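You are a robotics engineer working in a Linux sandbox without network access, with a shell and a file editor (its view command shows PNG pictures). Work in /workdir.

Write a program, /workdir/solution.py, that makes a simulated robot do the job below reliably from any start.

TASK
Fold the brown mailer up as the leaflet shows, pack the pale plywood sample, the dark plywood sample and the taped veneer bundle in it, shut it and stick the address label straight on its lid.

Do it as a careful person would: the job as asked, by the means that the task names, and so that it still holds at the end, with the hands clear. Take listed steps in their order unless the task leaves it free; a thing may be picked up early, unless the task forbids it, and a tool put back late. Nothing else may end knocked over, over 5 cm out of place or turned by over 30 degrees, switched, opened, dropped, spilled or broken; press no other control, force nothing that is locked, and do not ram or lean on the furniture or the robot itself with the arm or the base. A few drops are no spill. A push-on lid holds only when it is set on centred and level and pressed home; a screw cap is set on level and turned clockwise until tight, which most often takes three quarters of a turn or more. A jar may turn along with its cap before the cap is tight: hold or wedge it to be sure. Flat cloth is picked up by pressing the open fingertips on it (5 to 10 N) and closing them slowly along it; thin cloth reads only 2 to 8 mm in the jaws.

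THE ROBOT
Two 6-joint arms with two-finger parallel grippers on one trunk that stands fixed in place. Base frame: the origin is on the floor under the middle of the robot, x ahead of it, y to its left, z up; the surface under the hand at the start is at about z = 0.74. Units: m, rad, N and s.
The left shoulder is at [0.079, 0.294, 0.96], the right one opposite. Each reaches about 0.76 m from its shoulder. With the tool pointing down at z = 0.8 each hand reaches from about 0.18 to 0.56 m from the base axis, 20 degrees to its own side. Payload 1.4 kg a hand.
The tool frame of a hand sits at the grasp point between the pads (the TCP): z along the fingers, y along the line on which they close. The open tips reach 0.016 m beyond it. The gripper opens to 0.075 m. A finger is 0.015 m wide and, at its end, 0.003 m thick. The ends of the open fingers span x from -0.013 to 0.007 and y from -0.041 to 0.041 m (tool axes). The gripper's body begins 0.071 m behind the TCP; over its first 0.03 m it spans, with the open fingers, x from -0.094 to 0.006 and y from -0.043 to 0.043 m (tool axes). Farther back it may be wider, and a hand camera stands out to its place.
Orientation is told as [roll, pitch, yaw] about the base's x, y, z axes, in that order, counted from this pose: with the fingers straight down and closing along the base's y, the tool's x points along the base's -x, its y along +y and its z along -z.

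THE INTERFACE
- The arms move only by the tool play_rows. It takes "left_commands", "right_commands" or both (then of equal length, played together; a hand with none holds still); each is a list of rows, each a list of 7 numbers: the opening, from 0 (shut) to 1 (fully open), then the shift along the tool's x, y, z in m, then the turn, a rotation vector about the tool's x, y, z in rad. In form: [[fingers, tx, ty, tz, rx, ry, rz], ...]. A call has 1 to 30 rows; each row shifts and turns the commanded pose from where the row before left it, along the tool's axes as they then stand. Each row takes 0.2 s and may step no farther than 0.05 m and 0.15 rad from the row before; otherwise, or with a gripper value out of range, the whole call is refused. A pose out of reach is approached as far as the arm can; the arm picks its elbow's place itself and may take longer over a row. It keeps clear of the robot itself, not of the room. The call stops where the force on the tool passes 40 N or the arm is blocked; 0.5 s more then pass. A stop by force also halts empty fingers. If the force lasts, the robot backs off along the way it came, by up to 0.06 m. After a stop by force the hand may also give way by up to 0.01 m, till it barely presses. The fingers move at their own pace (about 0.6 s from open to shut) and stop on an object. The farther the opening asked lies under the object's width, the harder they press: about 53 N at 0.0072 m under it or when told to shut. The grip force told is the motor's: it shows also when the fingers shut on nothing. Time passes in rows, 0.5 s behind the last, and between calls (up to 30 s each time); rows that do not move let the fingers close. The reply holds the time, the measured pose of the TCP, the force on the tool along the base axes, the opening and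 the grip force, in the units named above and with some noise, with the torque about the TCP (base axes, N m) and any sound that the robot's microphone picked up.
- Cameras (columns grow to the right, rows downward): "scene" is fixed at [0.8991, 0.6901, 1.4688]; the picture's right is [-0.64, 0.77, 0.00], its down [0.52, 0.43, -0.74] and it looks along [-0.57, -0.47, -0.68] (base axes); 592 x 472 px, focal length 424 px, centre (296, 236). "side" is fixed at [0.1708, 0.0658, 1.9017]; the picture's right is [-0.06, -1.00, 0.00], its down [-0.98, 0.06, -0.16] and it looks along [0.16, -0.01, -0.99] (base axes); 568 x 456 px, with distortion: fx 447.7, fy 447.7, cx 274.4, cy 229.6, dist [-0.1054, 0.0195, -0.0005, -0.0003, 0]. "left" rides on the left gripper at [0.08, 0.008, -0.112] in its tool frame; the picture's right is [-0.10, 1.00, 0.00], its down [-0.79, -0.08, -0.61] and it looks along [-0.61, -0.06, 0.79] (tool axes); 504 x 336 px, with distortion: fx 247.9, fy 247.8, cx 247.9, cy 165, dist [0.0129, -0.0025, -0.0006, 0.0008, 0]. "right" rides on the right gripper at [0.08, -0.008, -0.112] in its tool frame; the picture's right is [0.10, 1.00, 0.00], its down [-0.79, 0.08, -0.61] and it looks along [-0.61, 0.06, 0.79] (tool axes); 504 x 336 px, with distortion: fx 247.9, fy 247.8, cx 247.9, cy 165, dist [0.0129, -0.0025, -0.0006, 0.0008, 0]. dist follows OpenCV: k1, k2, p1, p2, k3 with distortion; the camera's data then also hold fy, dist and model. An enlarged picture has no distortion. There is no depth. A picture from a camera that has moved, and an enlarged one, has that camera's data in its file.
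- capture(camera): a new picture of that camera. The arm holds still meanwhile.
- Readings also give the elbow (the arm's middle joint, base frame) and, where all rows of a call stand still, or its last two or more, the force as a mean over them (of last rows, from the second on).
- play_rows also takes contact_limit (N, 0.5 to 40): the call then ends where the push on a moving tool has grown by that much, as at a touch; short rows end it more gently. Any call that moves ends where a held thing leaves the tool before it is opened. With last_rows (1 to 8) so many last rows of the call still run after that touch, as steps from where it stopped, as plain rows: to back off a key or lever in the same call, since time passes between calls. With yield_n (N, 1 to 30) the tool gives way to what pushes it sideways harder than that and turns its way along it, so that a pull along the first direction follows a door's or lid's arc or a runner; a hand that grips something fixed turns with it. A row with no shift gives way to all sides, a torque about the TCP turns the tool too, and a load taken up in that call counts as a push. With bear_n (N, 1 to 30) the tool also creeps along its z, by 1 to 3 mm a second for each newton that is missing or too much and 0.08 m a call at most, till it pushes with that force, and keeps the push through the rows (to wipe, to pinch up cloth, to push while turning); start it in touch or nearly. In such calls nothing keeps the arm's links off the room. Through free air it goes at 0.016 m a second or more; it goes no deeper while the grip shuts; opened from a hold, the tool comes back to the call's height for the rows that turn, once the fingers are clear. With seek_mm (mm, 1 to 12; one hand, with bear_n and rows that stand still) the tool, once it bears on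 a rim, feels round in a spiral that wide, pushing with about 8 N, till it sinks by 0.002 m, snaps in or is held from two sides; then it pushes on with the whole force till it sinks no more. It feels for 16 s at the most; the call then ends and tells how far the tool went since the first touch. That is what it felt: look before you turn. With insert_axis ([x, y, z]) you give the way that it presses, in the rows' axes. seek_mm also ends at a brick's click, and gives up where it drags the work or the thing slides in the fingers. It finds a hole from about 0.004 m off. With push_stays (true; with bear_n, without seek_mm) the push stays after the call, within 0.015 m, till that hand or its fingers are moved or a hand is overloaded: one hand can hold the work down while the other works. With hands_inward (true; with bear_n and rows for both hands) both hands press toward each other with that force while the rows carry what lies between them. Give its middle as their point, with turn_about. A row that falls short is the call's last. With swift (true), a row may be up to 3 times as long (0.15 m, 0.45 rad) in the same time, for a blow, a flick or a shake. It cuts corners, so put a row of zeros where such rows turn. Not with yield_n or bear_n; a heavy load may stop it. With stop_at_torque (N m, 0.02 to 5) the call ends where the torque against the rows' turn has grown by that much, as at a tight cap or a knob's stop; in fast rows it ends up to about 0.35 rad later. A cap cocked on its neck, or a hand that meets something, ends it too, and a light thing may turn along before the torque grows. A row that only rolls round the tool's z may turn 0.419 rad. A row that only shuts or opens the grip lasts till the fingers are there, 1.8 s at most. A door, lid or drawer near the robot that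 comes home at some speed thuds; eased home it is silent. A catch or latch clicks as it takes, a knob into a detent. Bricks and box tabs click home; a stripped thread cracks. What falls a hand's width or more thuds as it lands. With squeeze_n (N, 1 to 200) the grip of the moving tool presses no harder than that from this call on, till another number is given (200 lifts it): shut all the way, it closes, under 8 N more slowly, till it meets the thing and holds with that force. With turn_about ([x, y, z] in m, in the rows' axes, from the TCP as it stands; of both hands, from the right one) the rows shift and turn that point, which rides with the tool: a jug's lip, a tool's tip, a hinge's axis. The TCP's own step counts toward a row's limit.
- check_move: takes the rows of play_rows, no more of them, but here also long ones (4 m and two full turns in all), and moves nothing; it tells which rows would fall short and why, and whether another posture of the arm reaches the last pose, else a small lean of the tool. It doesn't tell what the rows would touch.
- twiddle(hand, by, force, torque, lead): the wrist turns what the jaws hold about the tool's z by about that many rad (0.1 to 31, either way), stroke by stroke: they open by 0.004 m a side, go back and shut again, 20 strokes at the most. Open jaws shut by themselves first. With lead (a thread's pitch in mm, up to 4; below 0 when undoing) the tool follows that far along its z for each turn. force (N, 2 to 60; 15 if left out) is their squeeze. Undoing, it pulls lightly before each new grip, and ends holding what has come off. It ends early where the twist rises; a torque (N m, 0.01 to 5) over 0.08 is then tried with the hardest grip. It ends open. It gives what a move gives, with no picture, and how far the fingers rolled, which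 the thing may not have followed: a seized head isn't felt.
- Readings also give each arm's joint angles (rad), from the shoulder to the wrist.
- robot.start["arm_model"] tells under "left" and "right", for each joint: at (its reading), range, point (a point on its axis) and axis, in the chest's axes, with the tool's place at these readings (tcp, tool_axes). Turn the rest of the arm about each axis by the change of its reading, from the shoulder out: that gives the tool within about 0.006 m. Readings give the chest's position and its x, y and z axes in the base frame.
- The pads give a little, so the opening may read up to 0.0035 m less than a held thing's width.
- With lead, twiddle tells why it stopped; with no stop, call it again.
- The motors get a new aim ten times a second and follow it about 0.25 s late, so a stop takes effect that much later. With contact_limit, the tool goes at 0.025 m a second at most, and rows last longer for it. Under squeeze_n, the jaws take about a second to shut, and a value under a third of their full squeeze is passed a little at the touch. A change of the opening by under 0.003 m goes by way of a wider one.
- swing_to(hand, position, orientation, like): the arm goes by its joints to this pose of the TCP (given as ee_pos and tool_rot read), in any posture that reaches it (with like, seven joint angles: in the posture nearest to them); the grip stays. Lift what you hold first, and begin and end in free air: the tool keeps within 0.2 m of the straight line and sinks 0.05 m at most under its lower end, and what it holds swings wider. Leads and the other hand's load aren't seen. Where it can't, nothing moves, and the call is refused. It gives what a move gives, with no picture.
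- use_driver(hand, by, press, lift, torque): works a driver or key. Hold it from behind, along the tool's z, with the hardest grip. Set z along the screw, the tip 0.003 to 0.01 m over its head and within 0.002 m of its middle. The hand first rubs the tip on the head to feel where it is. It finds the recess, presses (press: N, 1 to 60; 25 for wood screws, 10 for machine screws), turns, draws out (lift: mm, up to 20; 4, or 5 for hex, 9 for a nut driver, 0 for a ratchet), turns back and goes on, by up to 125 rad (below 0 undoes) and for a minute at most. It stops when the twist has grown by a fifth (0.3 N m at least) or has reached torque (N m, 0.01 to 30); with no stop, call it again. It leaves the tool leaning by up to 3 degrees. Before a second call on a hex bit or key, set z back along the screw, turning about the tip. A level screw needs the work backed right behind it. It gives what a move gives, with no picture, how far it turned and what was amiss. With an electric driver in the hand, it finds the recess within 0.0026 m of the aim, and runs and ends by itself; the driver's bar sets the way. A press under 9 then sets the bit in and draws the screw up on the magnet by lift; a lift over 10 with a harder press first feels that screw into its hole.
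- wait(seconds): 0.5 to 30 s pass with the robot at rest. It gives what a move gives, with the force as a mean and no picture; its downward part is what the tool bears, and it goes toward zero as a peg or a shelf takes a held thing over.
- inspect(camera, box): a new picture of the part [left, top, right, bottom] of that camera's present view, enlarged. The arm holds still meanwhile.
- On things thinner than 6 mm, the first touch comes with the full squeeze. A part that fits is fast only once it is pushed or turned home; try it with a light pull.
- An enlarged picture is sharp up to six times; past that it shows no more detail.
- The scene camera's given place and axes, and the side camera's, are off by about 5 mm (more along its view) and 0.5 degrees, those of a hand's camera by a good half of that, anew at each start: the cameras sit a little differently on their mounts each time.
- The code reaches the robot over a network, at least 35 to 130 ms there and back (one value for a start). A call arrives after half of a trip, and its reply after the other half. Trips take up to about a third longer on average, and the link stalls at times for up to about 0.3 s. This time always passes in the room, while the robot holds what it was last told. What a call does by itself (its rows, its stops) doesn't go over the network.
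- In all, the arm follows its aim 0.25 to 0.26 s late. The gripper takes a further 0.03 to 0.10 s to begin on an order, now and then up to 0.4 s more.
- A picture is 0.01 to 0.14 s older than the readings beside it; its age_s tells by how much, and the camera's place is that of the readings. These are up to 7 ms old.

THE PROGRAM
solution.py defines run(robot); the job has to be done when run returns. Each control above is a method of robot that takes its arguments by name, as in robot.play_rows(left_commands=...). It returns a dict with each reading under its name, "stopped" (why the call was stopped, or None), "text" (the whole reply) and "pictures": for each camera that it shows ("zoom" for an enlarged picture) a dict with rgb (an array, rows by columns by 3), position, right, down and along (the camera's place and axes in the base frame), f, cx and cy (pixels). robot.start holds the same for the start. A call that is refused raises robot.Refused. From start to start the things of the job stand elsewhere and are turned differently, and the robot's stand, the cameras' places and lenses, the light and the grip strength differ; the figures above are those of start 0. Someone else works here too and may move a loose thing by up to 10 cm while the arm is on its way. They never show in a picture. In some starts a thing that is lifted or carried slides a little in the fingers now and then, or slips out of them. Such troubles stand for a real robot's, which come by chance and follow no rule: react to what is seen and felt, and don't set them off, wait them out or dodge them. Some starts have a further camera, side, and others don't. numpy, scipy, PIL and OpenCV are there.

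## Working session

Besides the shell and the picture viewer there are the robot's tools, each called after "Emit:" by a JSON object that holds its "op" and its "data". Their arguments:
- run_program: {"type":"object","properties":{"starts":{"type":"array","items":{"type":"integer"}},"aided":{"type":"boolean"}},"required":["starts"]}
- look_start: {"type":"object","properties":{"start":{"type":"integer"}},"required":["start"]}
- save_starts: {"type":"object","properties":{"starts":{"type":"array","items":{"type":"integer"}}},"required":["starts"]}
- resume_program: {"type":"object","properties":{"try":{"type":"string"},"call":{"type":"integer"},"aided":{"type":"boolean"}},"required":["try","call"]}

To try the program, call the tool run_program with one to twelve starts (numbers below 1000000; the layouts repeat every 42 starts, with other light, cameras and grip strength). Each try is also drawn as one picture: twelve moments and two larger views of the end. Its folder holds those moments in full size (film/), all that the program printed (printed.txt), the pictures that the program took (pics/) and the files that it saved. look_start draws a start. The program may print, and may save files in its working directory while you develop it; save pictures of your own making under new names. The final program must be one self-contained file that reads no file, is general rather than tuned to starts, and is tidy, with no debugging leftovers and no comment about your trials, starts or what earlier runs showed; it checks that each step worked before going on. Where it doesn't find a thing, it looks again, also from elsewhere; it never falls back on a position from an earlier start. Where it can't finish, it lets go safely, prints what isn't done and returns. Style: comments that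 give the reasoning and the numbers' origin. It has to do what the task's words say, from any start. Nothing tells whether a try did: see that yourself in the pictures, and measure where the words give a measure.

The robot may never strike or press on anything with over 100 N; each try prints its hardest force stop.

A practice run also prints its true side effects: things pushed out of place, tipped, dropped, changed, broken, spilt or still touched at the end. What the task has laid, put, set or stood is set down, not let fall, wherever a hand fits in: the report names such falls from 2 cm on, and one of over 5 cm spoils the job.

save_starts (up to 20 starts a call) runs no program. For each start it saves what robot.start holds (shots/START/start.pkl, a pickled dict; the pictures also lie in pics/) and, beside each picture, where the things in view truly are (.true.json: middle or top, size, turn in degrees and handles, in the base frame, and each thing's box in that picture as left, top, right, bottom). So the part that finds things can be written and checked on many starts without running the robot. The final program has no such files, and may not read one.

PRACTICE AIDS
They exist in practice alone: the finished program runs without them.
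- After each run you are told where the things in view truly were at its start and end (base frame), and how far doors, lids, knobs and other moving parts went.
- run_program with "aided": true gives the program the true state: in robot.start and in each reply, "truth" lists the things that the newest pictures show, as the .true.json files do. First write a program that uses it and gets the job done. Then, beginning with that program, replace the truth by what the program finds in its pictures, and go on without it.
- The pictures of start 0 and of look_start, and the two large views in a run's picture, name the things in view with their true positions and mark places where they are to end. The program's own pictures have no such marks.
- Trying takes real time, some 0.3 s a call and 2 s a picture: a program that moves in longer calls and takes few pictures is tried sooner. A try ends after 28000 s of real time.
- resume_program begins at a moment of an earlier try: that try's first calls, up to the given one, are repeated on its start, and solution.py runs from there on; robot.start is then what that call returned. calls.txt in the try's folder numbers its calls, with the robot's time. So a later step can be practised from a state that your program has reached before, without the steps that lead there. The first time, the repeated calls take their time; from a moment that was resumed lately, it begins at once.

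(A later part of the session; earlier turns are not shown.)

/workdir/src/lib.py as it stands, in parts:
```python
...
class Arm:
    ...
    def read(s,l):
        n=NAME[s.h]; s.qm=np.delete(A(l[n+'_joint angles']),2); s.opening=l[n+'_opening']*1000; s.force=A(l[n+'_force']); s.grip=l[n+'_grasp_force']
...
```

```bash
cd /workdir; cat src/end.py src/x9.py; cat tools/o.py tools/mk.py tools/mock.py
```

```text
def clasp(n,way,ang,o=0,back=0,F=(0,0,0)):
    """the jaws across panel n: their tips at its point, pointing along d in its plane"""
    at,d,cam=way; R,t=fold(ang)[n]; z=R@d; u=cam*R[:,2]; return G(R@[*at,1.5]+t-back*z,np.c_[np.cross(u,z),u,z],o,F)
def wing_pushes(b,n,goal=156):
    """the finger takes the wing low down, where it has little leverage on the lid's crease"""
    s=1 if n[0]=='r' else -1; r=b.ang[n]; out=[]
    for x,y in((137,180),):
        H=Hinge(b.ang,n,s*x,y); clear=lambda e:Stage(H.at(e[n],H.r+30,28)+25*Z,e)
        out.append(Push(b,n,lambda th:(s*x,y),r,goal,[clear(b.ang),Contact(n,s*x,y,b.ang,16)],lambda e:[clear(e)],along=lambda th:{'l':b.ang['l']+7*np.cos(rad(th))*min(1,(th-r)/20)}))
    return out
def tuck_ways():
    return [(((s*x,y),[-s*np.sin(rad(lean)),-np.cos(rad(lean)),0],cam),(lean/90)**2) for lean,x,y in((0,0,260),(10,20,260),(20,25,261),(30,30,262),(40,36,263),(50,42,264),(60,48,266)) for s in(1,-1) for cam in(1,-1)]
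def twist_stages(b,n,ways,path):
    ways,like=zip(*ways); angs=[b.ang]
    for k in path:
        a,e=angs[-1],bent(angs[-1],**k); m=int(max(abs(e[j]-a[j]) for j in k)/25)+1
        angs+=[{j:a[j]+(e[j]-a[j])*i/m for j in a} for i in range(1,m+1)]
    stage=lambda ang,*k:Posed([clasp(n,w,ang,*k) for w in ways],ang,{n:90},A(like)/6)
    return [stage(b.ang,28,62),stage(b.ang,28)]+[stage(a,3) for a in angs[1:]]+[stage(angs[-1],18),stage(angs[-1],18,62)]
def plan_twist(b,n,ways,path,near=None):
    stages=twist_stages(b,n,ways,path)
    if near: return team(b,stages,near)
    best=(np.inf,)
    for h in NAME:
        options=choices(b,h,stages); cost,goals=chain(options) if options else(np.inf,0)
        if cost<best[0]: best=cost,h,None,stages,goals
    return best
def twist(b,n,ways,paths,near=None,press=0,dwell=14):
    """grips panel n and turns it about its creases; the first of the paths that the arm can follow is taken"""
    for path in paths:
        plan=plan_twist(b,n,ways,path,near)
        if len(plan)>1: break
    else: raise Short('no twist')
    cost,h,g,stages,goals=plan; log('plan twist',n,round(cost,1),NAME[h],path,goals[1].p,goals[1].R[:,2],goals[1].R[:,0],g and g.p); travel(b,h,goals[0],28)
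    if g: hold(b,-h,g)
    b.go({h:goals[1]},v=12,tag='at'); b.grip(h,0,hold=3,squeeze_n=45); b.show('held')
    for i in range(2,len(goals)-2):
        before,now,after=(s.ang for s in stages[i-1:i+2]); b.go({h:goals[i].but(g=0,F=-press*fold(now)['l'][0][:,1])},v=10,w=.08,tag='twist')
        if any(before[k]<now[k]>after[k] for k in now): pause(b,dwell); b.show('top'); b.zoom('scene',(0,0,120),420)
    b.go({h:goals[-3].but(g=0)}); b.go({h:goals[-2]},hold=2,squeeze_n=200,tag='open'); b.go({h:goals[-1]},v=15,tag='off')
    if g: unhold(b,-h)
def near_middle(P): return norm(P[:,:2],axis=1)/50
def close_stages(b,x=0,rB=40):
    """the open jaws straddle the lid's front edge, one tip on the lid and one on the tuck flap"""
    ways=[(x,lean,cam,more) for x in(0,35,-35) for lean in(0,15,-15,30,-30,40,-40) for cam in(1,-1) for more in(0,8)]; like=A([(lean/30)**2+abs(x)/50+more/16 for x,lean,_,more in ways]); stages=[]
    touch={'l':70,'tf':70}
    def add(th,phi,r,t,back=0,wider=0,press=0):
        ang=bent(b.ang,l=th,tf=phi,fw=90); T=fold(ang); goals=[]; nl=T['l'][0][:,2]; nt=T['tf'][0][:,2]
        for x,lean,cam,more in ways:
            R=rot(X,t+more)@rot(Y,lean)@frame(-Z,cam*X); u=R[:,1]*np.sign(R[1,1]); clear=abs(np.sin(rad(lean)))*5
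            if press: p=on(ang,'l',x,124.3+r,-clear); o=wider; F=press*nl
            else:
                B=on(ang,'tf',x,244.2+r,-clear); o=(on(ang,'l',0,200,-clear)-B)@nl/(u@nl); p=B+o*u; rA=(p-on(ang,'l',x,124.3))@T['l'][0][:,1]
                Mt=.68*moment('tf',phi,b.ang['tf']); F=nt*Mt/r+nl*(not wider)*max(0,.9*moment('l',th,b.ang['l'])-Mt*(1+120*np.cos(rad(phi))/r))/rA; o=min(75,o+wider); p=B+o*u
            goals.append(G(p-back*R[:,2],R,o,F*(not back),TIP+(R.T@u)*o/2))
        stages.append(Posed(goals,ang,touch,like/10))
    th,phi=b.ang['l'],b.ang['tf']; add(th,phi,45,0,40,20); add(th,phi,45,0,8,20)
    for e in((3,65,45,0,0,16),(6,85,45,0,0,12),(10,102,44,0,0,6),(16,112,43,0),(30,114,42,0),(45,114,rB,0),(56,114,rB,3),(61,114,rB,6),(66,112,rB-2,10)):
        if e[1]>phi: add(max(e[0],th+e[0]/3),*e[1:])
    for th,r,o,press in((70,62,75,4),(79,70,75,4),(88,78,75,4)): add(th,90,r,15,0,o,press)
    add(90,90,78,15,40,75,1)
    return stages
def solo_plan(b,stages):
    best=(np.inf,)
    for h in NAME:
        options=choices(b,h,stages); cost,goals=chain(options) if options else(np.inf,0)
        if cost<best[0]: best=cost,h,None,stages,goals
    return best
def close(b):
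    plan=solo_plan(b,close_stages(b))
    if len(plan)==1: raise Short('no close')
    cost,h,_,stages,goals=plan; log('plan close',round(cost,1),NAME[h],goals[4].p,goals[4].R[:,2],[round(g.g) for g in goals]); travel(b,h,goals[0],goals[0].g); b.go({h:goals[1]},v=12,tag='at'); dF=0*Z
    for i,e in enumerate(goals[2:-1]):
        for k in range(3):
            b.go({h:e.but(F=e.F+dF)},v=7,w=.07,tag=f'close{i}'); need=b.need(h); dF=dF+.6*need; dF*=min(1,5/norm(dF))
            if norm(need)<1: break
        if i in(2,4,6,7,8,9): b.zoom('scene',(0,0,80),320); b.last={**b.last,**b.r.capture(camera=NAME[-h])}
    b.go({h:e.but(p=b.at(h,e.pt),F=-12*Z)},tag='press'); pause(b,15); b.show('pressed'); b.go({h:e.but(p=b.at(h,e.pt),F=0*Z)}); b.go({h:goals[-1]},v=10,tag='off')
def pack(b):
    for n,(x,z) in zip(('pale','taped','dark'),((-30,3),(30,3),(0,21))):
        b.box(); b.blocks.pop('pale',0) if z>3 else 0; b.blocks.pop('taped',0) if z>3 else 0
        transfer(b,n,[(b.world(x,4,90),0)],z); park(b); look(b)
def stick(b):
    h=RIGHT; pre,take,up,over,put=take_label(b,b.world(20,0,0),66.5); P=take.p
    def see():
        b.zoom('scene',b.at(h),260); t=b.th['address label']; log('LAB',b.M.T@(A(t['centre'])*1000-b.c),t['yaw']-b.yaw,t['tilt'],t['size'])
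    travel(b,h,pre,36); b.go({h:take},v=10,tag='at'); b.grip(h,0,hold=4,squeeze_n=20); b.show('held')
    b.go({h:take.by(*(up.p-P)*.3,g=0)},v=5,tag='peel'); b.go({h:up},v=8,tag='up'); travel(b,h,over); see(); b.go({h:put},v=6,tag='put'); see()
    R=LEANS[56]; p=np.tile([20,25,68.],(len(R),1)); _,B,c=rate(b,-h,p,R,40,b.ang,{'l':20}); ok=c<np.inf; c[ok]+=crowd(apart(B[ok],b.balls(h))); log('press',c.min())
    if c.min()==np.inf: raise Short('no press')
    hold(b,-h,G(p[0],R[c.argmin()],40),10); see(); b.grip(h,10,hold=3); back=-put.R[:,2]*[1,1,0]; b.go({h:put.by(*(35*back+3*Z),g=10)},v=4,tag='off'); see(); b.go({h:put.by(*(45*back+50*Z),g=40)},tag='off'); unhold(b,-h); see()
def retreat(b):
    for h in NAME:
        if norm(b.at(h)[:2])<260 and b.at(h)[2]<260:
            g=b.goal(h).but(p=b.at(h),F=0*Z); b.go({h:g.but(g=min(75,b.arm[h].opening+12*(b.arm[h].opening>1)))},squeeze_n=200); g=b.goal(h); b.go({h:g.but(p=g.p-70*g.R[:,2])},v=20)
    park(b)
def look(b):
    for c in('side','scene'):
        if c in b.cams or c=='scene': b.zoom(c,(0,0,60),520)
    b.box(); log('ANG',b.last['t'],{k:round(v) for k,v in b.ang.items() if abs(v)>2})
def until(b,done,step,tries=3):
    for i in range(tries):
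        if done and done(b.ang): return
        try: step(i); park(b); ok=True
        except Short as e: log('RETRY',e); retreat(b); ok=False
        look(b)
        if ok and not done: return
    if not(done and done(b.ang)): raise Short('gave up')
def first(b,options,*a,**k):
    for pushes in options:
        try: return push(b,pushes,near_hinge,*a,**k)
        except Short as e:
            if str(e)!='no plan': raise
    raise Short('no plan')
def clear_away(b):
    for n,places in(('pale',[((420,440,0),0)]),('dark',[((540,540,30),0)]),('taped',[((340,-480,0),0)])):
        x,y,_=b.things[n]
        if abs(y)<300: transfer(b,n,places); park(b); b.zoom('scene',(0,0,0),1500); b.box()
def upright(b):
    for n,f in(('bw',back_pushes),('fw',front_pushes)):
        if b.ang[n]<84: until(b,None,lambda i:push(b,f(b,94),near_hinge,8,3,dwell=2))
def run(robot):
    b=Rig(robot); low=(-2.4,-3.3,-1.6); goals=[(150,146,141),(146,141),(150,146,141),(154,150,146,141)][VAR%4]
    try:
        survey(b); clear_away(b); drag(b,425,20,b.yaw,gain=1.4); park(b); look(b)
        until(b,lambda a:a['bw']>22,lambda i:raise_by_ear(b,'bw'))
        until(b,lambda a:a['bw']>70,lambda i:first(b,(back_pushes(b,g) for g in goals),most=9,dwell=15))
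        until(b,lambda a:a['fw']>11,lambda i:pinch(b,'fw',front_spots(b),low=low[i%3]),7)
        until(b,lambda a:a['fw']>70,lambda i:first(b,(front_pushes(b,g) for g in goals),most=9,dwell=15))
        until(b,None,lambda i:carry(b,430,0,-90))
        for n in'rl': until(b,lambda a:a[n+'iw']>13,lambda i:pinch(b,n+'iw',side_spots(b,n),low=low[i%3],most=48),7)
        for n in('rbe','rfe','lbe','lfe'): until(b,lambda a:a[n]>72,lambda i:push(b,ear_pushes(b,n,145),near_hinge,22,3,dwell=12))
        for n,y in(('r',50),('l',-50))[::1-2*(VAR==2)]:
            until(b,None,lambda i:carry(b,425,y,-90))
            def once(i): upright(b); roll(b,n)
            until(b,lambda a:a[n+'wt']>70,once,2)
        until(b,None,lambda i:carry(b,410,0,-90))
        for n in('rlw','llw'): until(b,lambda a:a[n]>65,lambda i:push(b,wing_pushes(b,n),near_hinge,16,4,dwell=12))
        pack(b)
        until(b,lambda a:a['tf']>42,lambda i:twist(b,'tf',tuck_ways(),[[{'tf':g,'l':-8},{'l':0,'tf':.6*g-3}] for g in(95,88,80)],press=3))
        until(b,None,lambda i:close(b)); pause(b,20); look(b)
        stick(b); park(b); look(b)
    except Short as e: log('FAIL',e); look(b)
# offline planner bench
import os,sys,time
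os.chdir('/tmp'); CMD=None
for _n in('lib','geo','vis','plan','ops','end'): exec(open(f'/workdir/src/{_n}.py').read())
os.chdir('/workdir')
class Off(Rig):
    def __init__(s,pose,**ang):
        s.ang=dict({k:0 for k in PANELS},**ang); s.set(*pose); s.blocks={}; s.things={}; s.arm={h:type('a',(),{'cal':USUAL*0}) for h in NAME}
def taz(R):
    z=R[:,2]; t=deg(np.arccos(-z[2])); az=deg(np.arctan2(z[1],z[0])); r=logm(aim(t,az).T@R)[2]; return f'({t:.0f},{az:.0f},{deg(r):.0f})'
def tell(b,plan,full=1):
    if not plan or len(plan)==1: print('none'); return
    cost,h,g,stages,way=plan[:5]; print(round(cost,1),NAME[h],'hold',g and (g.p,taz(g.R),g.g))
    if full:
        C=rate(b,-h,g.p[None],g.R[None],g.g,b.ang,{'base':20})[1][0] if g else None
        for s,e in zip(stages,way):
            q,B,c=rate(b,h,e.p[None],e.R[None],e.g,s.ang,s.touch,e.pt)
            print('  ',e.p.round(),taz(e.R),deg(q[0]).round(),round(c[0],1),room(b,B[0],s.ang,s.touch,1),g and round(float(apart(B,C)[0])),g and room(b,C,s.ang,{'base':20},1),f'off{s.off(e.R[None])[0]:.0f}' if hasattr(s,'off') else '')
def log(*a): VERB and print(*a)
VERB=0
def solo(b,pushes):
    best=(np.inf,'.')
    for p in pushes:
        for h in NAME:
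            o=choices(b,h,p.stages)
            if o: best=min(best,(chain(o)[0],NAME[h][0]))
    return best
def amap(f,ang,xs=(480,400,320),ys=(100,0,-100),yaws=(-180,-150,-120,-105,-90)):
    print('    '+' '.join(f'{a:<13}' for a in yaws))
    for x in xs:
        o=''
        for a in yaws:
            for y in ys:
                b=Off((x,y,a),**ang); c,h=solo(b,f(b)); o+=f'{h}{min(c,99):<3.0f}' if c<np.inf else '.   '
            o+='| '
        print(x,o)
def counts(b,h,stages):
    o=[]
    for s in stages: p,l=s.place(POSES); o.append(int((rate(b,h,p,POSES,s.opening,s.ang,s.touch)[2]+l<np.inf).sum()))
    return o
def why(b,h,stages,k):
    for s in stages:
        e=s.goals[k]; R=b.M@e.R; q,m=ik(h,b.c+b.M@e.p-R@e.pt,R); B=balls(h,q,e.g); print('  ',e.p.round(),taz(e.R),e.g,deg(q).round(),round(deg(m)),room(b,B,s.ang,s.touch,1))
def hold_near(s): return lambda P:norm((P-[-10*s,0,0])[:,:2]*[1,2],axis=1)/40+np.where(s*P[:,0]>15,np.inf,0)
def blame(b,h,stages,ks=None,label=lambda k:k):
    for k in ks or range(len(stages[0].goals)):
        o=[]
        for i,s in enumerate(stages):
            e=s.goals[k]; R=b.M@e.R; q,m=ik(h,b.c+b.M@e.p-R@e.pt,R); B=balls(h,q,e.g); bad={n:v for n,v in room(b,B,s.ang,s.touch,1).items() if v[0]<.3}
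            lim=np.minimum(q-LIM[:,0],LIM[:,1]-q)
            if deg(m)<4: o.append(f'{i}:q{lim.argmin()+1}({deg(m):.0f})')
            elif bad: o.append(f'{i}:'+','.join(f'{n}{v[1]}({v[0]})' for n,v in bad.items()))
        print(label(k),' '.join(o[:5]) or 'OK')
BOX=dict(fw=90,bw=90,rfe=90,lfe=90,rbe=90,lbe=90,row=90,low=90,rwt=90,lwt=90,riw=90,liw=90)
# mk.py EXP [RUN CALL]: builds solution.py from lib.py + geo.py + ops.py + EXP; with RUN CALL embeds the commanded state at that call
import sys,pickle,glob,base64
exec(open("/workdir/tools/keep.py").read())
pre='CMD=None\nCALS=%r\n'%({k:{h:c.tolist() for h,c in v.items()} for k,v in pickle.load(open('/workdir/tools/cals.pkl','rb')).items()},)
if len(sys.argv)>2:
    d=sorted(glob.glob(f'/workdir/runs/{sys.argv[2]}*'))[0]; n=int(sys.argv[3])
    t=float([l for l in open(d+'/calls.txt') if l.split()[0]==str(n)][0].split()[1])
    f=open(d+'/rec.pkl','rb'); best=None
    try:
        while 1:
            r=pickle.load(f)
            if r[2]['t']<=t+0.06: best=r
    except EOFError: pass
    print('resume after',best[0],best[2]['t']); pre+='import pickle,base64\nCMD=pickle.loads(base64.b64decode(%r))\n'%base64.b64encode(pickle.dumps(best[1]))
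open('/workdir/solution.py','w').write(pre+''.join(open(f'/workdir/src/{n}.py').read() for n in('lib','geo','vis','plan','ops','end',sys.argv[1])))
# smoke test of solution.py on an ideal robot: mock.py START
import os,sys,pickle,json,glob
s0=int(sys.argv[1]); os.makedirs(f'/tmp/m_start{s0}',exist_ok=True); os.chdir(f'/tmp/m_start{s0}'); exec(open('/workdir/solution.py').read())
class Mock:
    Refused=Exception
    def __init__(s):
        s.start=pickle.load(open(f'/workdir/shots/{s0%42}/start.pkl','rb')); s.t=0; s.n=0
        s.start['truth']=[t for f in glob.glob(f'/workdir/shots/{s0%42}/pics/*.true.json') for t in json.load(open(f))['things']]
        if CMD:
            for h in NAME: s.start[NAME[h]+'_joint angles']=np.insert(CMD[h]['qc'],2,0)
            s.start['truth']=[]; ANG.update(CMD['ang'])
        s.pose={h:fk(h,np.delete(A(s.start[NAME[h]+'_joint angles']),2))[:2] for h in NAME}; s.l=dict(s.start,text='',stopped=None,truth=[])
    def play_rows(s,**k):
        for h in NAME:
            p,R=s.pose[h]
            for r in k.get(NAME[h]+'_commands',[]): p=p+R@A(r[1:4])*1000; R=R@expm(r[4:]); s.l[NAME[h]+'_opening']=r[0]*.075
            s.pose[h]=p,R; s.l[NAME[h]+'_joint angles']=np.insert(ik(h,p,R)[0],2,0)
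        s.t+=.5+.2*max(len(k.get(n+'_commands',[])) for n in NAME.values()); s.l['t']=round(s.t,1); return dict(s.l)
    def capture(s,camera): return dict(s.l,pictures=s.start['pictures'])
    def inspect(s,**k): return dict(s.l)
    def wait(s,seconds): return dict(s.l)
    def swing_to(s,**k): return dict(s.l)
Rig.need=lambda s,h:A([0,0,1e-6]); Rig.at=lambda s,h,pt=TIP:s.goal(h,pt).p
ANG={k:0 for k in PANELS}; ANG.update({a.split('=')[0]:float(a.split('=')[1]) for a in sys.argv[2:]}); _tr=Rig.truth
def _t(s): _tr(s); s.ang=dict(ANG)
Rig.truth=_t; _b=Rig.box
def _box(s):
    if not hasattr(s,'blocks'): _b(s)
Rig.box=_box; _d=drag
def drag(b,x,y,yaw,**k): _d(b,x,y,yaw,**k); b.set(x,y,yaw)
_p=pinch
def pinch(b,n,*a,**k): _p(b,n,*a,**k); ANG[n]+=18; b.truth()
_e=raise_by_ear
def raise_by_ear(b,n): ANG[n]=0; _e(b,n); ANG[n]=28; b.truth()
_s=sweep
def sweep(b,h,p,*a,**k): r=_s(b,h,p,*a,**k); ANG[p.H.name]=82 if p.H.name in('fw','bw') else 88; b.truth(); return r
_c=carry
def carry(b,*p): _c(b,*p); b.set(*p)
_tf=transfer
def transfer(b,n,places,*a):
    _tf(b,n,places,*a); p=places[0][0]; b.things[n]=p; b.blocks[n]=Block([*p[:2],749],p[2],[50,24,9])
_r=roll
def roll(b,n): _r(b,n); ANG.update({n+k:90 for k in('ow','wt','iw')},fw=90,bw=90); b.truth()
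_tw=twist
def twist(b,n,*a,**k): _tw(b,n,*a,**k); ANG[n]=50; b.truth()
_cl=close
def close(b): _cl(b); ANG.update(l=90,tf=90); b.truth()
learn=lambda *a:True
m=Mock(); t0=time.time(); run(m); print('time',m.t,'cpu',round(time.time()-t0)); print(''.join(l for l in open('log.txt') if l.startswith(('FAIL','RETRY','press ','plan','ear','pinch','drag ','carry','transfer','label'))))
if os.path.exists('cal.pkl'): os.remove('cal.pkl')
```

```bash
cd /workdir; cat src/vis.py; ls runs | tail -12; cat tools/vz.py tools/ser.py tools/keep.py
```

```text
# ---- pictures ----
CARD=3.
SLOTS=[[(sx*95.4,sy*20),(sx*99.8,sy*20),(sx*99.8,sy*45.5),(sx*95.4,sy*45.5)] for sx in(1,-1) for sy in(1,-1)]
def inside(poly,P):
    a=A(poly,float); b=np.roll(a,-1,0); d=b-a; y=P[:,1:2]
    return (((a[:,1]>y)!=(b[:,1]>y))&(P[:,0:1]<a[:,0]+(y-a[:,1])*d[:,0]/np.where(d[:,1]==0,1e-9,d[:,1]))).sum(1)%2==1
def on_card(P): return np.any([inside(p[3],P) for p in PANELS.values()],0)&~np.any([inside(s,P) for s in SLOTS],0)
def outline(step=5):
    """points along each panel's border: panel number, place, outward normal, and whether a crease runs there"""
    rows=[]
    for i,(n,(_,_,_,poly)) in enumerate(PANELS.items()):
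        for ring in [poly]+(SLOTS if n=='base' else []):
            for a,b in zip(A(ring,float),np.roll(A(ring,float),-1,0)):
                L=norm(b-a)
                if L<3: continue
                k=max(1,int(L/step)); P=a+(b-a)*((np.arange(k)+.5)/k)[:,None]; o=A([b[1]-a[1],a[0]-b[0]])/L
                if inside(ring,P[:1]+.3*o)[0]==(ring is poly): o=-o
                rows.append(np.c_[np.full(k,i),P,np.tile(o,(k,1)),on_card(P+1.2*o)])
    r=np.vstack(rows); return r[:,0].astype(int),np.c_[r[:,1:3],0*r[:,0]],np.c_[r[:,3:5],0*r[:,0]],r[:,5]>0
EDGE_PANEL,EDGE_AT,EDGE_OUT,EDGE_CREASE=outline()
GREEN=A([98,123,100.])
class View:
    def __init__(s,pic):
        rgb=pic['rgb'].astype(np.float32); s.p=A(pic['position'])*1000; s.R=frame(pic['along'],pic['right'])
        s.f=A([pic['f'],pic.get('fy',pic['f'])]); s.c=A([pic['cx'],pic['cy']]); s.k=pic.get('dist',np.zeros(5))
        c=rgb[::4,::4].reshape(-1,3); c=c[(c[:,1]>1.1*c[:,0])&(c[:,1]>1.05*c[:,2])&(c[:,1]>45)]
        s.rgb=rgb*(GREEN/np.median(c,0) if len(c)>150 else np.ones(3)).astype(np.float32); s.soft=cv2.GaussianBlur(s.rgb,(0,0),.7)
        s.spread=np.r_[[rad(.5)]*3,5,5,5]
    def pixel(s,P,pose=None):
        R,p=pose or (s.R,s.p); d=(P-p)@R; z=np.maximum(d[...,2],5); x,y=np.clip(d[...,0]/z,-1.6,1.6),np.clip(d[...,1]/z,-1.6,1.6); r=x*x+y*y; k=s.k; g=1+k[0]*r+k[1]*r*r
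        return np.stack([x*g+2*k[2]*x*y+k[3]*(r+2*x*x),y*g+k[2]*(r+2*y*y)+2*k[3]*x*y],-1)*s.f+s.c
    def sample(s,U,im=None): return cv2.remap(s.soft if im is None else im,U[...,0].astype(np.float32),U[...,1].astype(np.float32),cv2.INTER_LINEAR,borderMode=cv2.BORDER_REPLICATE)
    def within(s,U,m=3): h,w=s.rgb.shape[:2]; return (U[...,0]>m)&(U[...,0]<w-1-m)&(U[...,1]>m)&(U[...,1]<h-1-m)
    def moved(s,x): return expm(x[:3])@s.R,s.p+x[3:]
    def across(s,U,n,L):
        """colours on lines across edge points U, in half pixels: offsets, the fall of red there, and the colours 3 px before and behind"""
        o=np.arange(-L-3,L+3.1,.5); W=U[:,None]+o[:,None]*n[:,None]; C=s.sample(W)
        return o[6:-6],C[:,4:-8]-C[:,8:-4],C[:,:-12],C[:,12:],s.within(W[:,6:-6])
def warmth(c): return (c[...,0]-c[...,1])/(c.sum(-1)+30)
def yellowness(c): return (c[...,0]-c[...,2])/(c.sum(-1)+30)
def is_card(c): return (warmth(c)>.01)&(yellowness(c)>.065)&(c[...,0]>70)
def is_table(c): return (warmth(c)<-.04)&(c[...,1]>1.08*c[...,2])
def normals(v,P,T,out,pose):
    U=v.pixel(P,pose); t=v.pixel(P+T,pose)-U; n=t[:,::-1]*[1,-1]/np.maximum(norm(t,axis=1),1e-6)[:,None]
    return U,n*np.sign(((v.pixel(P+out,pose)-U)*n).sum(1))[:,None]
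def peaks(o,g,ok,L,least):
    """where on each line the step g is strongest, nearer ones preferred, and which lines have a step at all"""
    sc=np.where(ok,g,0)*np.exp(-.5*(o/L)**2); j=np.clip(sc.argmax(1),1,len(o)-2); i=np.arange(len(j)); a,b,c=g[i,j-1],g[i,j],g[i,j+1]
    return o[j]+.5*np.clip(.5*(a-c)/np.minimum(a-2*b+c,-1e-6),-1,1),sc[i,j]>least
def settle(res,x,prior,scale,rounds=4):
    """robust least squares; prior is the information on x about 0. Gives x, the residuals and the information that they add"""
    step=1e-3/np.sqrt(np.diag(prior)); r=res(x); J=np.stack([(res(x+e*h)-r)/h for e,h in zip(np.eye(len(x)),step)],1); dx=0*x
    for _ in range(rounds):
        w=.25/(1+((r+J@dx)/scale)**2)**1.5/scale**2; H=J.T@(J*w[:,None]); dx=-np.linalg.solve(H+prior,J.T@(w*r)+prior@x)
    return x+dx,r+J@dx,H
def placed(pose): return rot(Z,pose[2]),A([pose[0],pose[1],TABLE])
def flat_edges(v,P,O,pose,L):
    U,n=normals(v,P,np.cross(Z,O),O,pose); o,fall,a,b,ok=v.across(U,n,L)
    d,good=peaks(o,fall[...,0]/(a[...,0]+20),ok&is_card(a)&(is_table(b)|(is_card(b)&(L<5))),L,.06)
    return good,(U+d[:,None]*n)[good],n[good]
def sight(v,pose,prior,L=32):
    """where the camera must be to see the flat blank as it does: the change of its pose, the information on that, and the edge points that fit"""
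    M,c=placed(pose); P=(EDGE_AT[~EDGE_CREASE]+CARD*Z)@M.T+c; O=EDGE_OUT[~EDGE_CREASE]@M.T; x=np.zeros(6)
    for l in[l for l in(32,32,24,16,10,6,4,3,3) if l<=L]:
        good,E,n=flat_edges(v,P,O,v.moved(x),l)
        x,r,H=settle(lambda x:((v.pixel(P[good],v.moved(x))-E)*n).sum(1),x,prior,max(.5,l/4))
    return x,H,int((abs(r)<.7).sum())
def find_flat(views):
    """pose of the flat blank: its shape is slid and turned over the pictures laid on the table, then fitted to the edges"""
    px=5; g=np.stack(np.meshgrid(np.arange(-100,1000,px),np.arange(-650,650,px),[TABLE],indexing='ij'),-1)[:,:,0]; votes=0
    for v in views: U=v.pixel(g); c=v.sample(U); votes=votes+(is_card(c)*1.-is_table(c))*(v.within(U)&((g-v.p)@v.R[:,2]>50))
    t=np.stack(np.meshgrid(*[np.arange(-350,351,px)]*2,indexing='ij'),-1); shape=on_card(t.reshape(-1,2)*1.).reshape(t.shape[:2]).astype(np.float32)
    shape=2*shape-cv2.dilate(shape,np.ones((13,13))); mid=len(t)//2; best=[]
    for yaw in range(0,360,3):
        m=cv2.matchTemplate(np.clip(votes,-1,1).astype(np.float32),cv2.warpAffine(shape,cv2.getRotationMatrix2D((mid,mid),yaw,1),shape.shape),cv2.TM_CCORR)
        i,j=np.unravel_index(m.argmax(),m.shape); best.append((m.max()/np.abs(shape).sum(),*g[i+mid,j+mid,:2],(yaw+270)%360-270))
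    score,*pose=max(best); pose=A(pose,float); x=np.zeros(3+6*len(views)); prior=np.diag(1/np.concatenate([[20,20,5]]+[v.spread for v in views])**2)
    def points(x): M,c=placed(pose+x[:3]); return (EDGE_AT[~EDGE_CREASE]+CARD*Z)@M.T+c,EDGE_OUT[~EDGE_CREASE]@M.T
    for L in(24,16,10,6,4,3):
        found=[flat_edges(v,*points(x),v.moved(d),L) for v,d in zip(views,x[3:].reshape(-1,6))]
        def res(x): P=points(x)[0]; return np.concatenate([((v.pixel(P[k],v.moved(d))-E)*n).sum(1) for v,d,(k,E,n) in zip(views,x[3:].reshape(-1,6),found)])
        x,r,_=settle(res,x,prior,max(.5,L/4))
    return pose+x[:3],score,int((abs(r)<.7).sum())
def finger_outline():
    """points, directions and outward sides of the open fingers' outline as the hand's camera sees it (tool frame)"""
    rows=[]
    for s in(1,-1):
        face=[(x,37.5*s,z) for x,z in((5.5,14.1),(-2.7,14.5),(-6.7,11.5),(-15.2,2),(-26,-14.2),(-36,-29.6))]
        back=[(7.5,(37.5+t)*s,z) for t,z in((1.6,14.6),(3.7,5.6),(5.3,-4.4),(7.2,-14.4),(13.6,-29.4),(19.9,-44.4))]
        for line,out in((face,(0,-s,0)),(back,(0,s,0)),([(6.9,39.4*s,13.8),(6.9,38.2*s,13.8)],(1,0,1))):
            rows+=[np.r_[a+(b-a)*u,unit(b-a),out] for a,b in zip(A(line),A(line)[1:]) for u in(.125,.375,.625,.875)]
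    return np.split(A(rows),3,1)
FINGER_AT,FINGER_DIR,FINGER_OUT=finger_outline()
def seat(v,h):
    """how the camera sits on its mount, from the open fingers' outline, and the information on that"""
    Rm,pm=mount(h); pose=lambda x:(expm(x[:3])@Rm,pm+x[3:]); x=np.zeros(6)
    for L in(16,10,6,3,3):
        U,n=normals(v,FINGER_AT,FINGER_DIR,FINGER_OUT,pose(x)); o,fall,a,b,_=v.across(U,n,L)
        d,good=peaks(o,-fall.mean(-1),(is_card(b)|is_table(b))&(b.max(-1)>1.4*a.max(-1)),L,7); E=(U+d[:,None]*n)[good]
        x,r,H=settle(lambda x:((v.pixel(FINGER_AT[good],pose(x))-E)*n[good]).sum(1),x,np.diag(1/SPREAD[28:]**2),max(.7,L/4))
    return x,H,int((abs(r)<.7).sum())
def read_joints(v,h): Rm,pm=mount(h); R=v.R@Rm.T; return ik(h,v.p-R@pm,R)[0]
def camera_slopes(h,q,play,cal):
    """the camera's true pose, and how it turns and shifts with each hidden error"""
    R,p=true_camera(h,q,play,cal); step=[true_camera(h,q,play,cal+e*1e-3) for e in np.diag(SPREAD)]
    return R,p,np.stack([np.r_[logm(a@R.T),b-p]/1e-3 for a,b in step],1)
def learn(arm,v,pose):
    """one picture of the flat blank improves the arm's hidden errors (a Kalman step, in units of their spread); False if it doesn't fit"""
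    q=read_joints(v,arm.h); v.R,v.p,J=camera_slopes(arm.h,q,arm.play,arm.cal); noise=np.diag(np.r_[[.001]*3,[.3]*3]**2); C=J@arm.doubt@J.T+noise
    x,H,n=sight(v,pose,np.linalg.inv(C)); odd=x@np.linalg.solve(C,x); log('  learn',n,round(odd),deg(x[:3]),x[3:])
    if n<60 or odd>40: return False
    R,p=v.moved(x); W=np.linalg.inv(np.eye(6)+H@noise)@H; x=np.linalg.solve(H+1e-9*np.linalg.inv(C),(H+np.linalg.inv(C))@x); info=np.linalg.inv(arm.doubt)+J.T@W@J; g=J.T@W@x
    m,Hm,k=seat(v,arm.h)
    if k>50: D=np.diag(SPREAD)[28:]; info=info+D.T@Hm@D/4; g=g+D.T@Hm@(m-arm.cal[28:])/4
    arm.doubt=np.linalg.inv(info); arm.cal=arm.cal+SPREAD*(arm.doubt@g); v.R,v.p=R,p
    return True
AWAY=A([-.2,.2,1.3,1.5,1.57,0])
LOOKS=A([[-.1,.35,1.84,1.1,1.04,-.32],[.07,-.38,2.24,.76,1.08,-.61],[.34,-.22,2.79,-.41,1.3,-1.46],[1.01,.29,2.25,-.19,2,-1.45],[.68,.45,1.86,.32,1.86,-1.55],
         [.74,.98,.82,1.1,1.25,-1.14],[1.03,.49,1.62,1.25,2.02,-.27],[.96,.95,.82,1.37,1.92,1.13],[.28,.27,2.29,-.13,1.18,1.81]])
def survey(b):
    key=str(START%42)
    b.box(); b.joints({h:AWAY for h in NAME},75)
    if key in CALS:
        for h in NAME: b.arm[h].cal=A(CALS[key][h])
        return
    pose=[*b.c[:2],b.yaw]
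    for h in NAME:
        for q in LOOKS: b.joints({h:q}); learn(b.arm[h],View(b.r.capture(camera=NAME[h])['pictures'][NAME[h]]),pose)
        b.joints({h:AWAY})
    pickle.dump({h:b.arm[h].cal for h in NAME},open('cal.pkl','wb'))
049_start33
049_start75
050_start117
050_start243
050_start33
050_start75
051_start117
051_start159
051_start33
051_start37
051_start75
051_start79
import cv2,numpy as np,json,glob,sys
def load(f):
    c=json.load(open(f.replace('.png','.json'))); c={k:(np.array(v) if isinstance(v,list) else v) for k,v in c.items()}
    c['bgr']=cv2.imread(f); c['rgb']=c['bgr'][...,::-1]; return c
def proj(c,P):
    d=np.array(P,float)-c['position']; z=d@c['along']; x=d@c['right']/z; y=d@c['down']/z
    if 'dist' in c:
        k=c['dist']; r2=x*x+y*y; f=1+k[0]*r2+k[1]*r2*r2
        x,y=x*f+2*k[2]*x*y+k[3]*(r2+2*x*x),y*f+k[2]*(r2+2*y*y)+2*k[3]*x*y
    return np.stack([c['cx']+c['f']*x,c['cy']+c.get('fy',c['f'])*y],-1)
def sheet(fs,out,cols=3,w=568,h=454,label=True):
    ims=[]
    for f in fs:
        i=cv2.imread(f) if isinstance(f,str) else f
        s=min(w/i.shape[1],h/i.shape[0]); i=cv2.resize(i,None,fx=s,fy=s,interpolation=cv2.INTER_CUBIC if s>1 else cv2.INTER_AREA)
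        o=np.zeros((h,w,3),np.uint8); o[:i.shape[0],:i.shape[1]]=i[:h,:w]
        if label and isinstance(f,str): cv2.putText(o,f.split('/')[-1][:-4],(4,16),0,0.55,(0,255,255),2)
        ims.append(o)
    while len(ims)%cols: ims.append(np.zeros((h,w,3),np.uint8))
    cv2.imwrite(out,np.vstack([np.hstack(ims[i:i+cols]) for i in range(0,len(ims),cols)]))
if __name__=='__main__':
    # vz.py run pattern [from to] [cols] [w]
    d=sorted(glob.glob(f'/workdir/runs/{sys.argv[1]}*'))[0]
    fs=sorted(glob.glob(f'{d}/pics/*{sys.argv[2]}*.png'))
    fs=[f for f in fs if not f.split('/')[-1].startswith('000')]
    a=sys.argv[3] if len(sys.argv)>3 else ':'
    fs=eval(f'fs[{a}]') if ':' in a else [fs[int(i)] for i in a.split(',')]
    cols=int(sys.argv[4]) if len(sys.argv)>4 else 3; w=int(sys.argv[5]) if len(sys.argv)>5 else 500
    print(len(fs)); fs and sheet(fs,'/workdir/view/s.png',cols,w,int(w*0.8))
import pickle,sys
f=open(f'/workdir/runs/{sys.argv[1]}/rec.pkl','rb'); keys=sys.argv[2].split(','); t0,t1=float(sys.argv[3]),float(sys.argv[4]); eps=float(sys.argv[5]) if len(sys.argv)>5 else .4; old=None; out=[]
while 1:
    try: tag,st,l=pickle.load(f)
    except Exception: break
    v=[st['ang'].get(k,0) for k in keys]
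    if t0<=l['t']<=t1 and(old is None or max(abs(a-b) for a,b in zip(v,old))>eps): out.append(f"{l['t']:.0f}{tag[:5]}:"+','.join(f'{a:.1f}' for a in v)); old=v
print(' '.join(out))
import glob,pickle
C={}
for f in sorted(glob.glob('/workdir/runs/*/cal.pkl')):
    c=pickle.load(open(f,'rb'))
    if isinstance(c,dict): C[str(int(f.split('start')[1].split('/')[0])%42)]=c
pickle.dump(C,open('/workdir/tools/cals.pkl','wb'))
```

View /workdir/view/leaf.png

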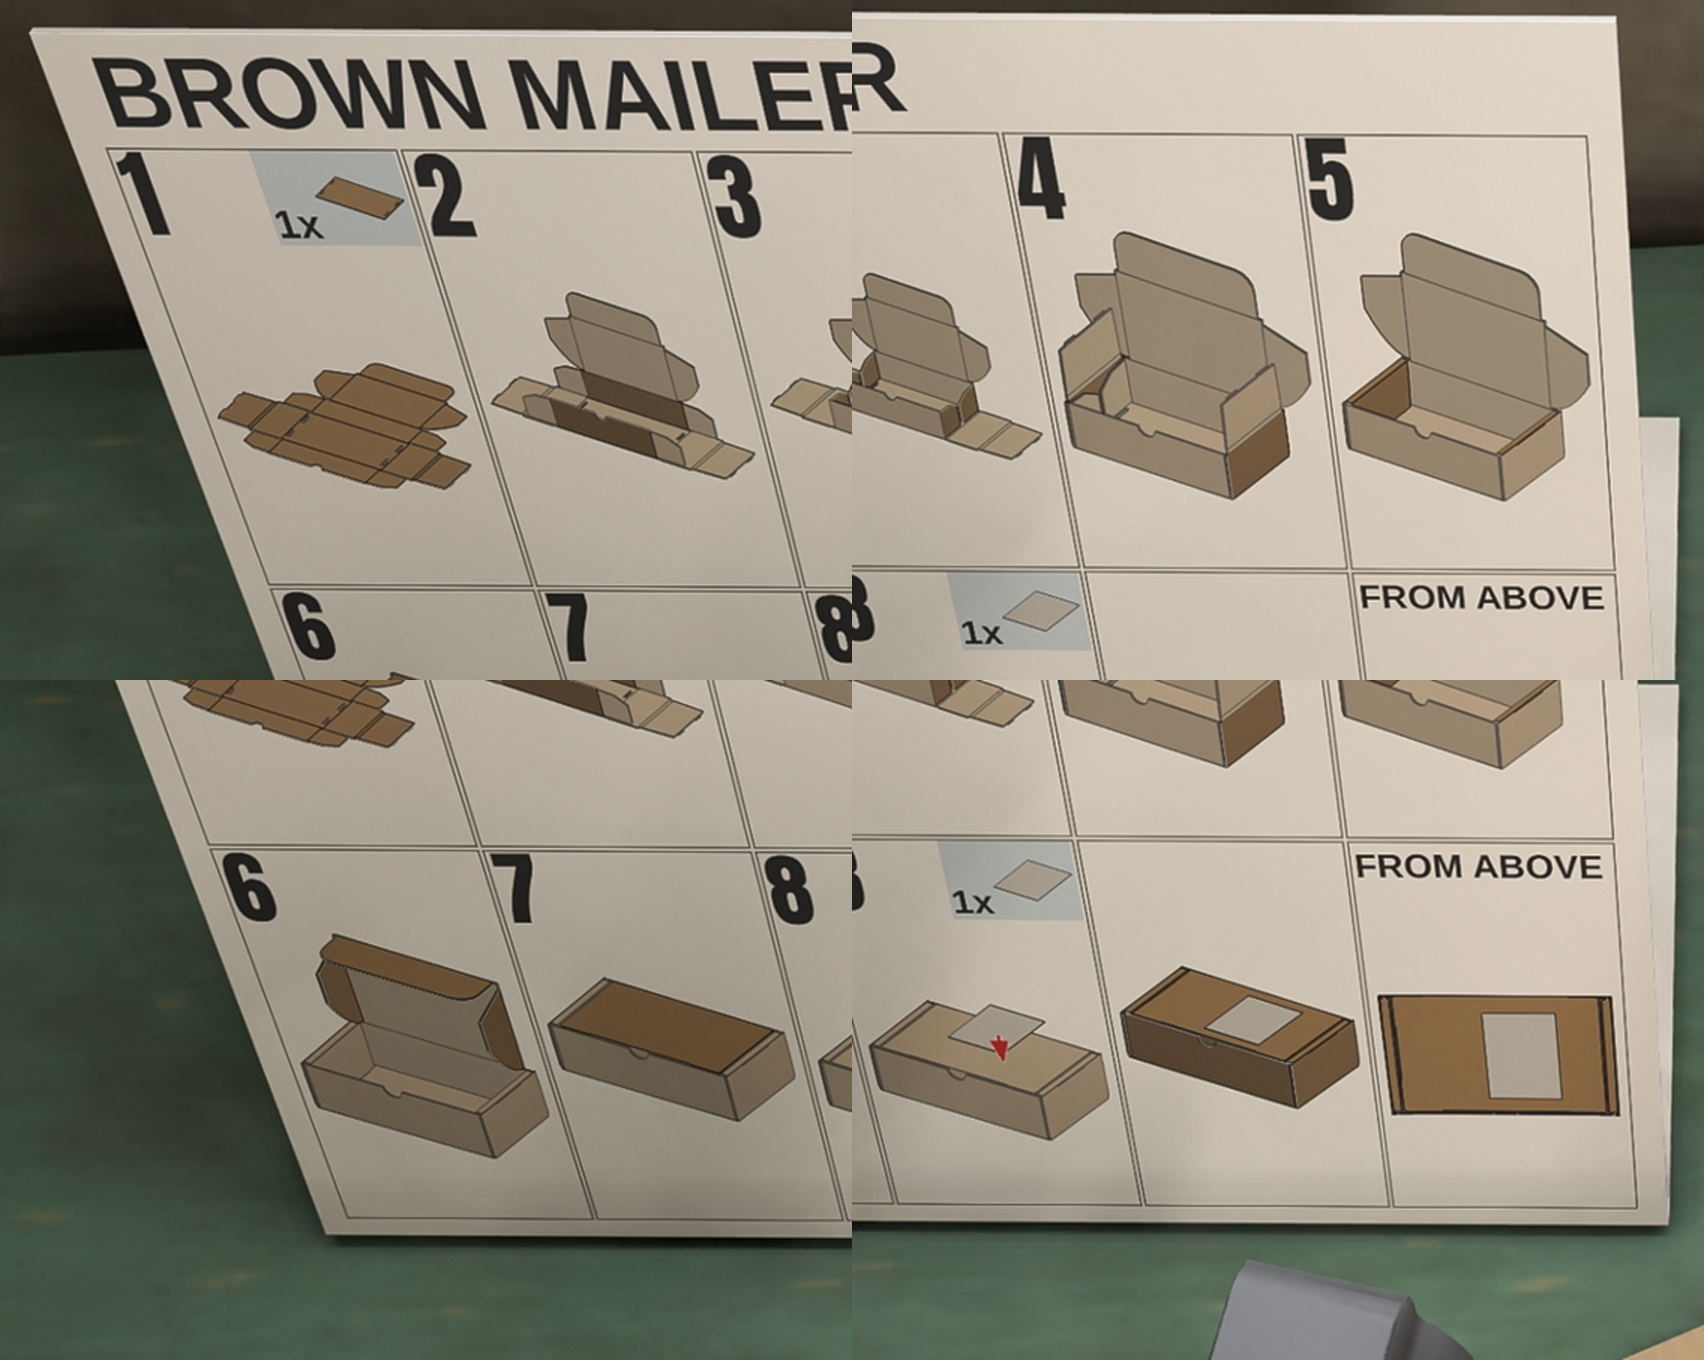

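```bash
cd /workdir; ls runs/051_start33 runs/051_start33/pics | head -30; df -h . | tail -1; du -sh runs; python3 - <<'E'
import glob,json,cv2
f=sorted(glob.glob('/workdir/runs/051_start33/pics/*zoom*.png'))[5]; print(f,cv2.imread(f).shape); print(open(f.replace('.png','.json')).read()[:700])
E
tail -3 runs/051_start33/calls.txt; grep -c . runs/051_start33/calls.txt; grep "held thing" runs/051_start*/log.txt | head -3
```

```text
runs/051_start33:
calls.txt
film
film.png
log.txt
pics
printed.txt
rec.pkl
solution.py

runs/051_start33/pics:
000_left.json
000_left.png
000_right.json
000_right.png
000_scene.json
000_scene.png
000_side.json
000_side.png
015_zoom.json
015_zoom.png
026_zoom.json
026_zoom.png
027_zoom.json
027_zoom.png
059_zoom.json
059_zoom.png
060_zoom.json
060_zoom.png
088_zoom.json
/dev/vda        252G  2.6G   79G   4% /
951M	runs
/workdir/runs/051_start33/pics/088_zoom.png (472, 592, 3)
{"position": [0.1952, -0.5828, 1.7505], "right": [0.8507, -0.5257, 0.0], "down": [-0.4493, -0.7271, -0.5191], "along": [0.2729, 0.4416, -0.8547], "f": 1701.1, "cx": 370.5, "cy": 173.6, "age_s": 0.02}
444 824.1 s inspect
445 824.2 s inspect
446 824.2 s inspect
446
runs/051_start117/log.txt:   !! stopped in row 4 (left hand): the held thing left the tool; the commanded pose is now the measured one
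runs/051_start117/log.txt:   !! stopped in row 1 (left hand): the held thing left the tool; the commanded pose is now the measured one
runs/051_start117/log.txt:   !! stopped in row 2 (left hand): the held thing left the tool; the commanded pose is now the measured one
```

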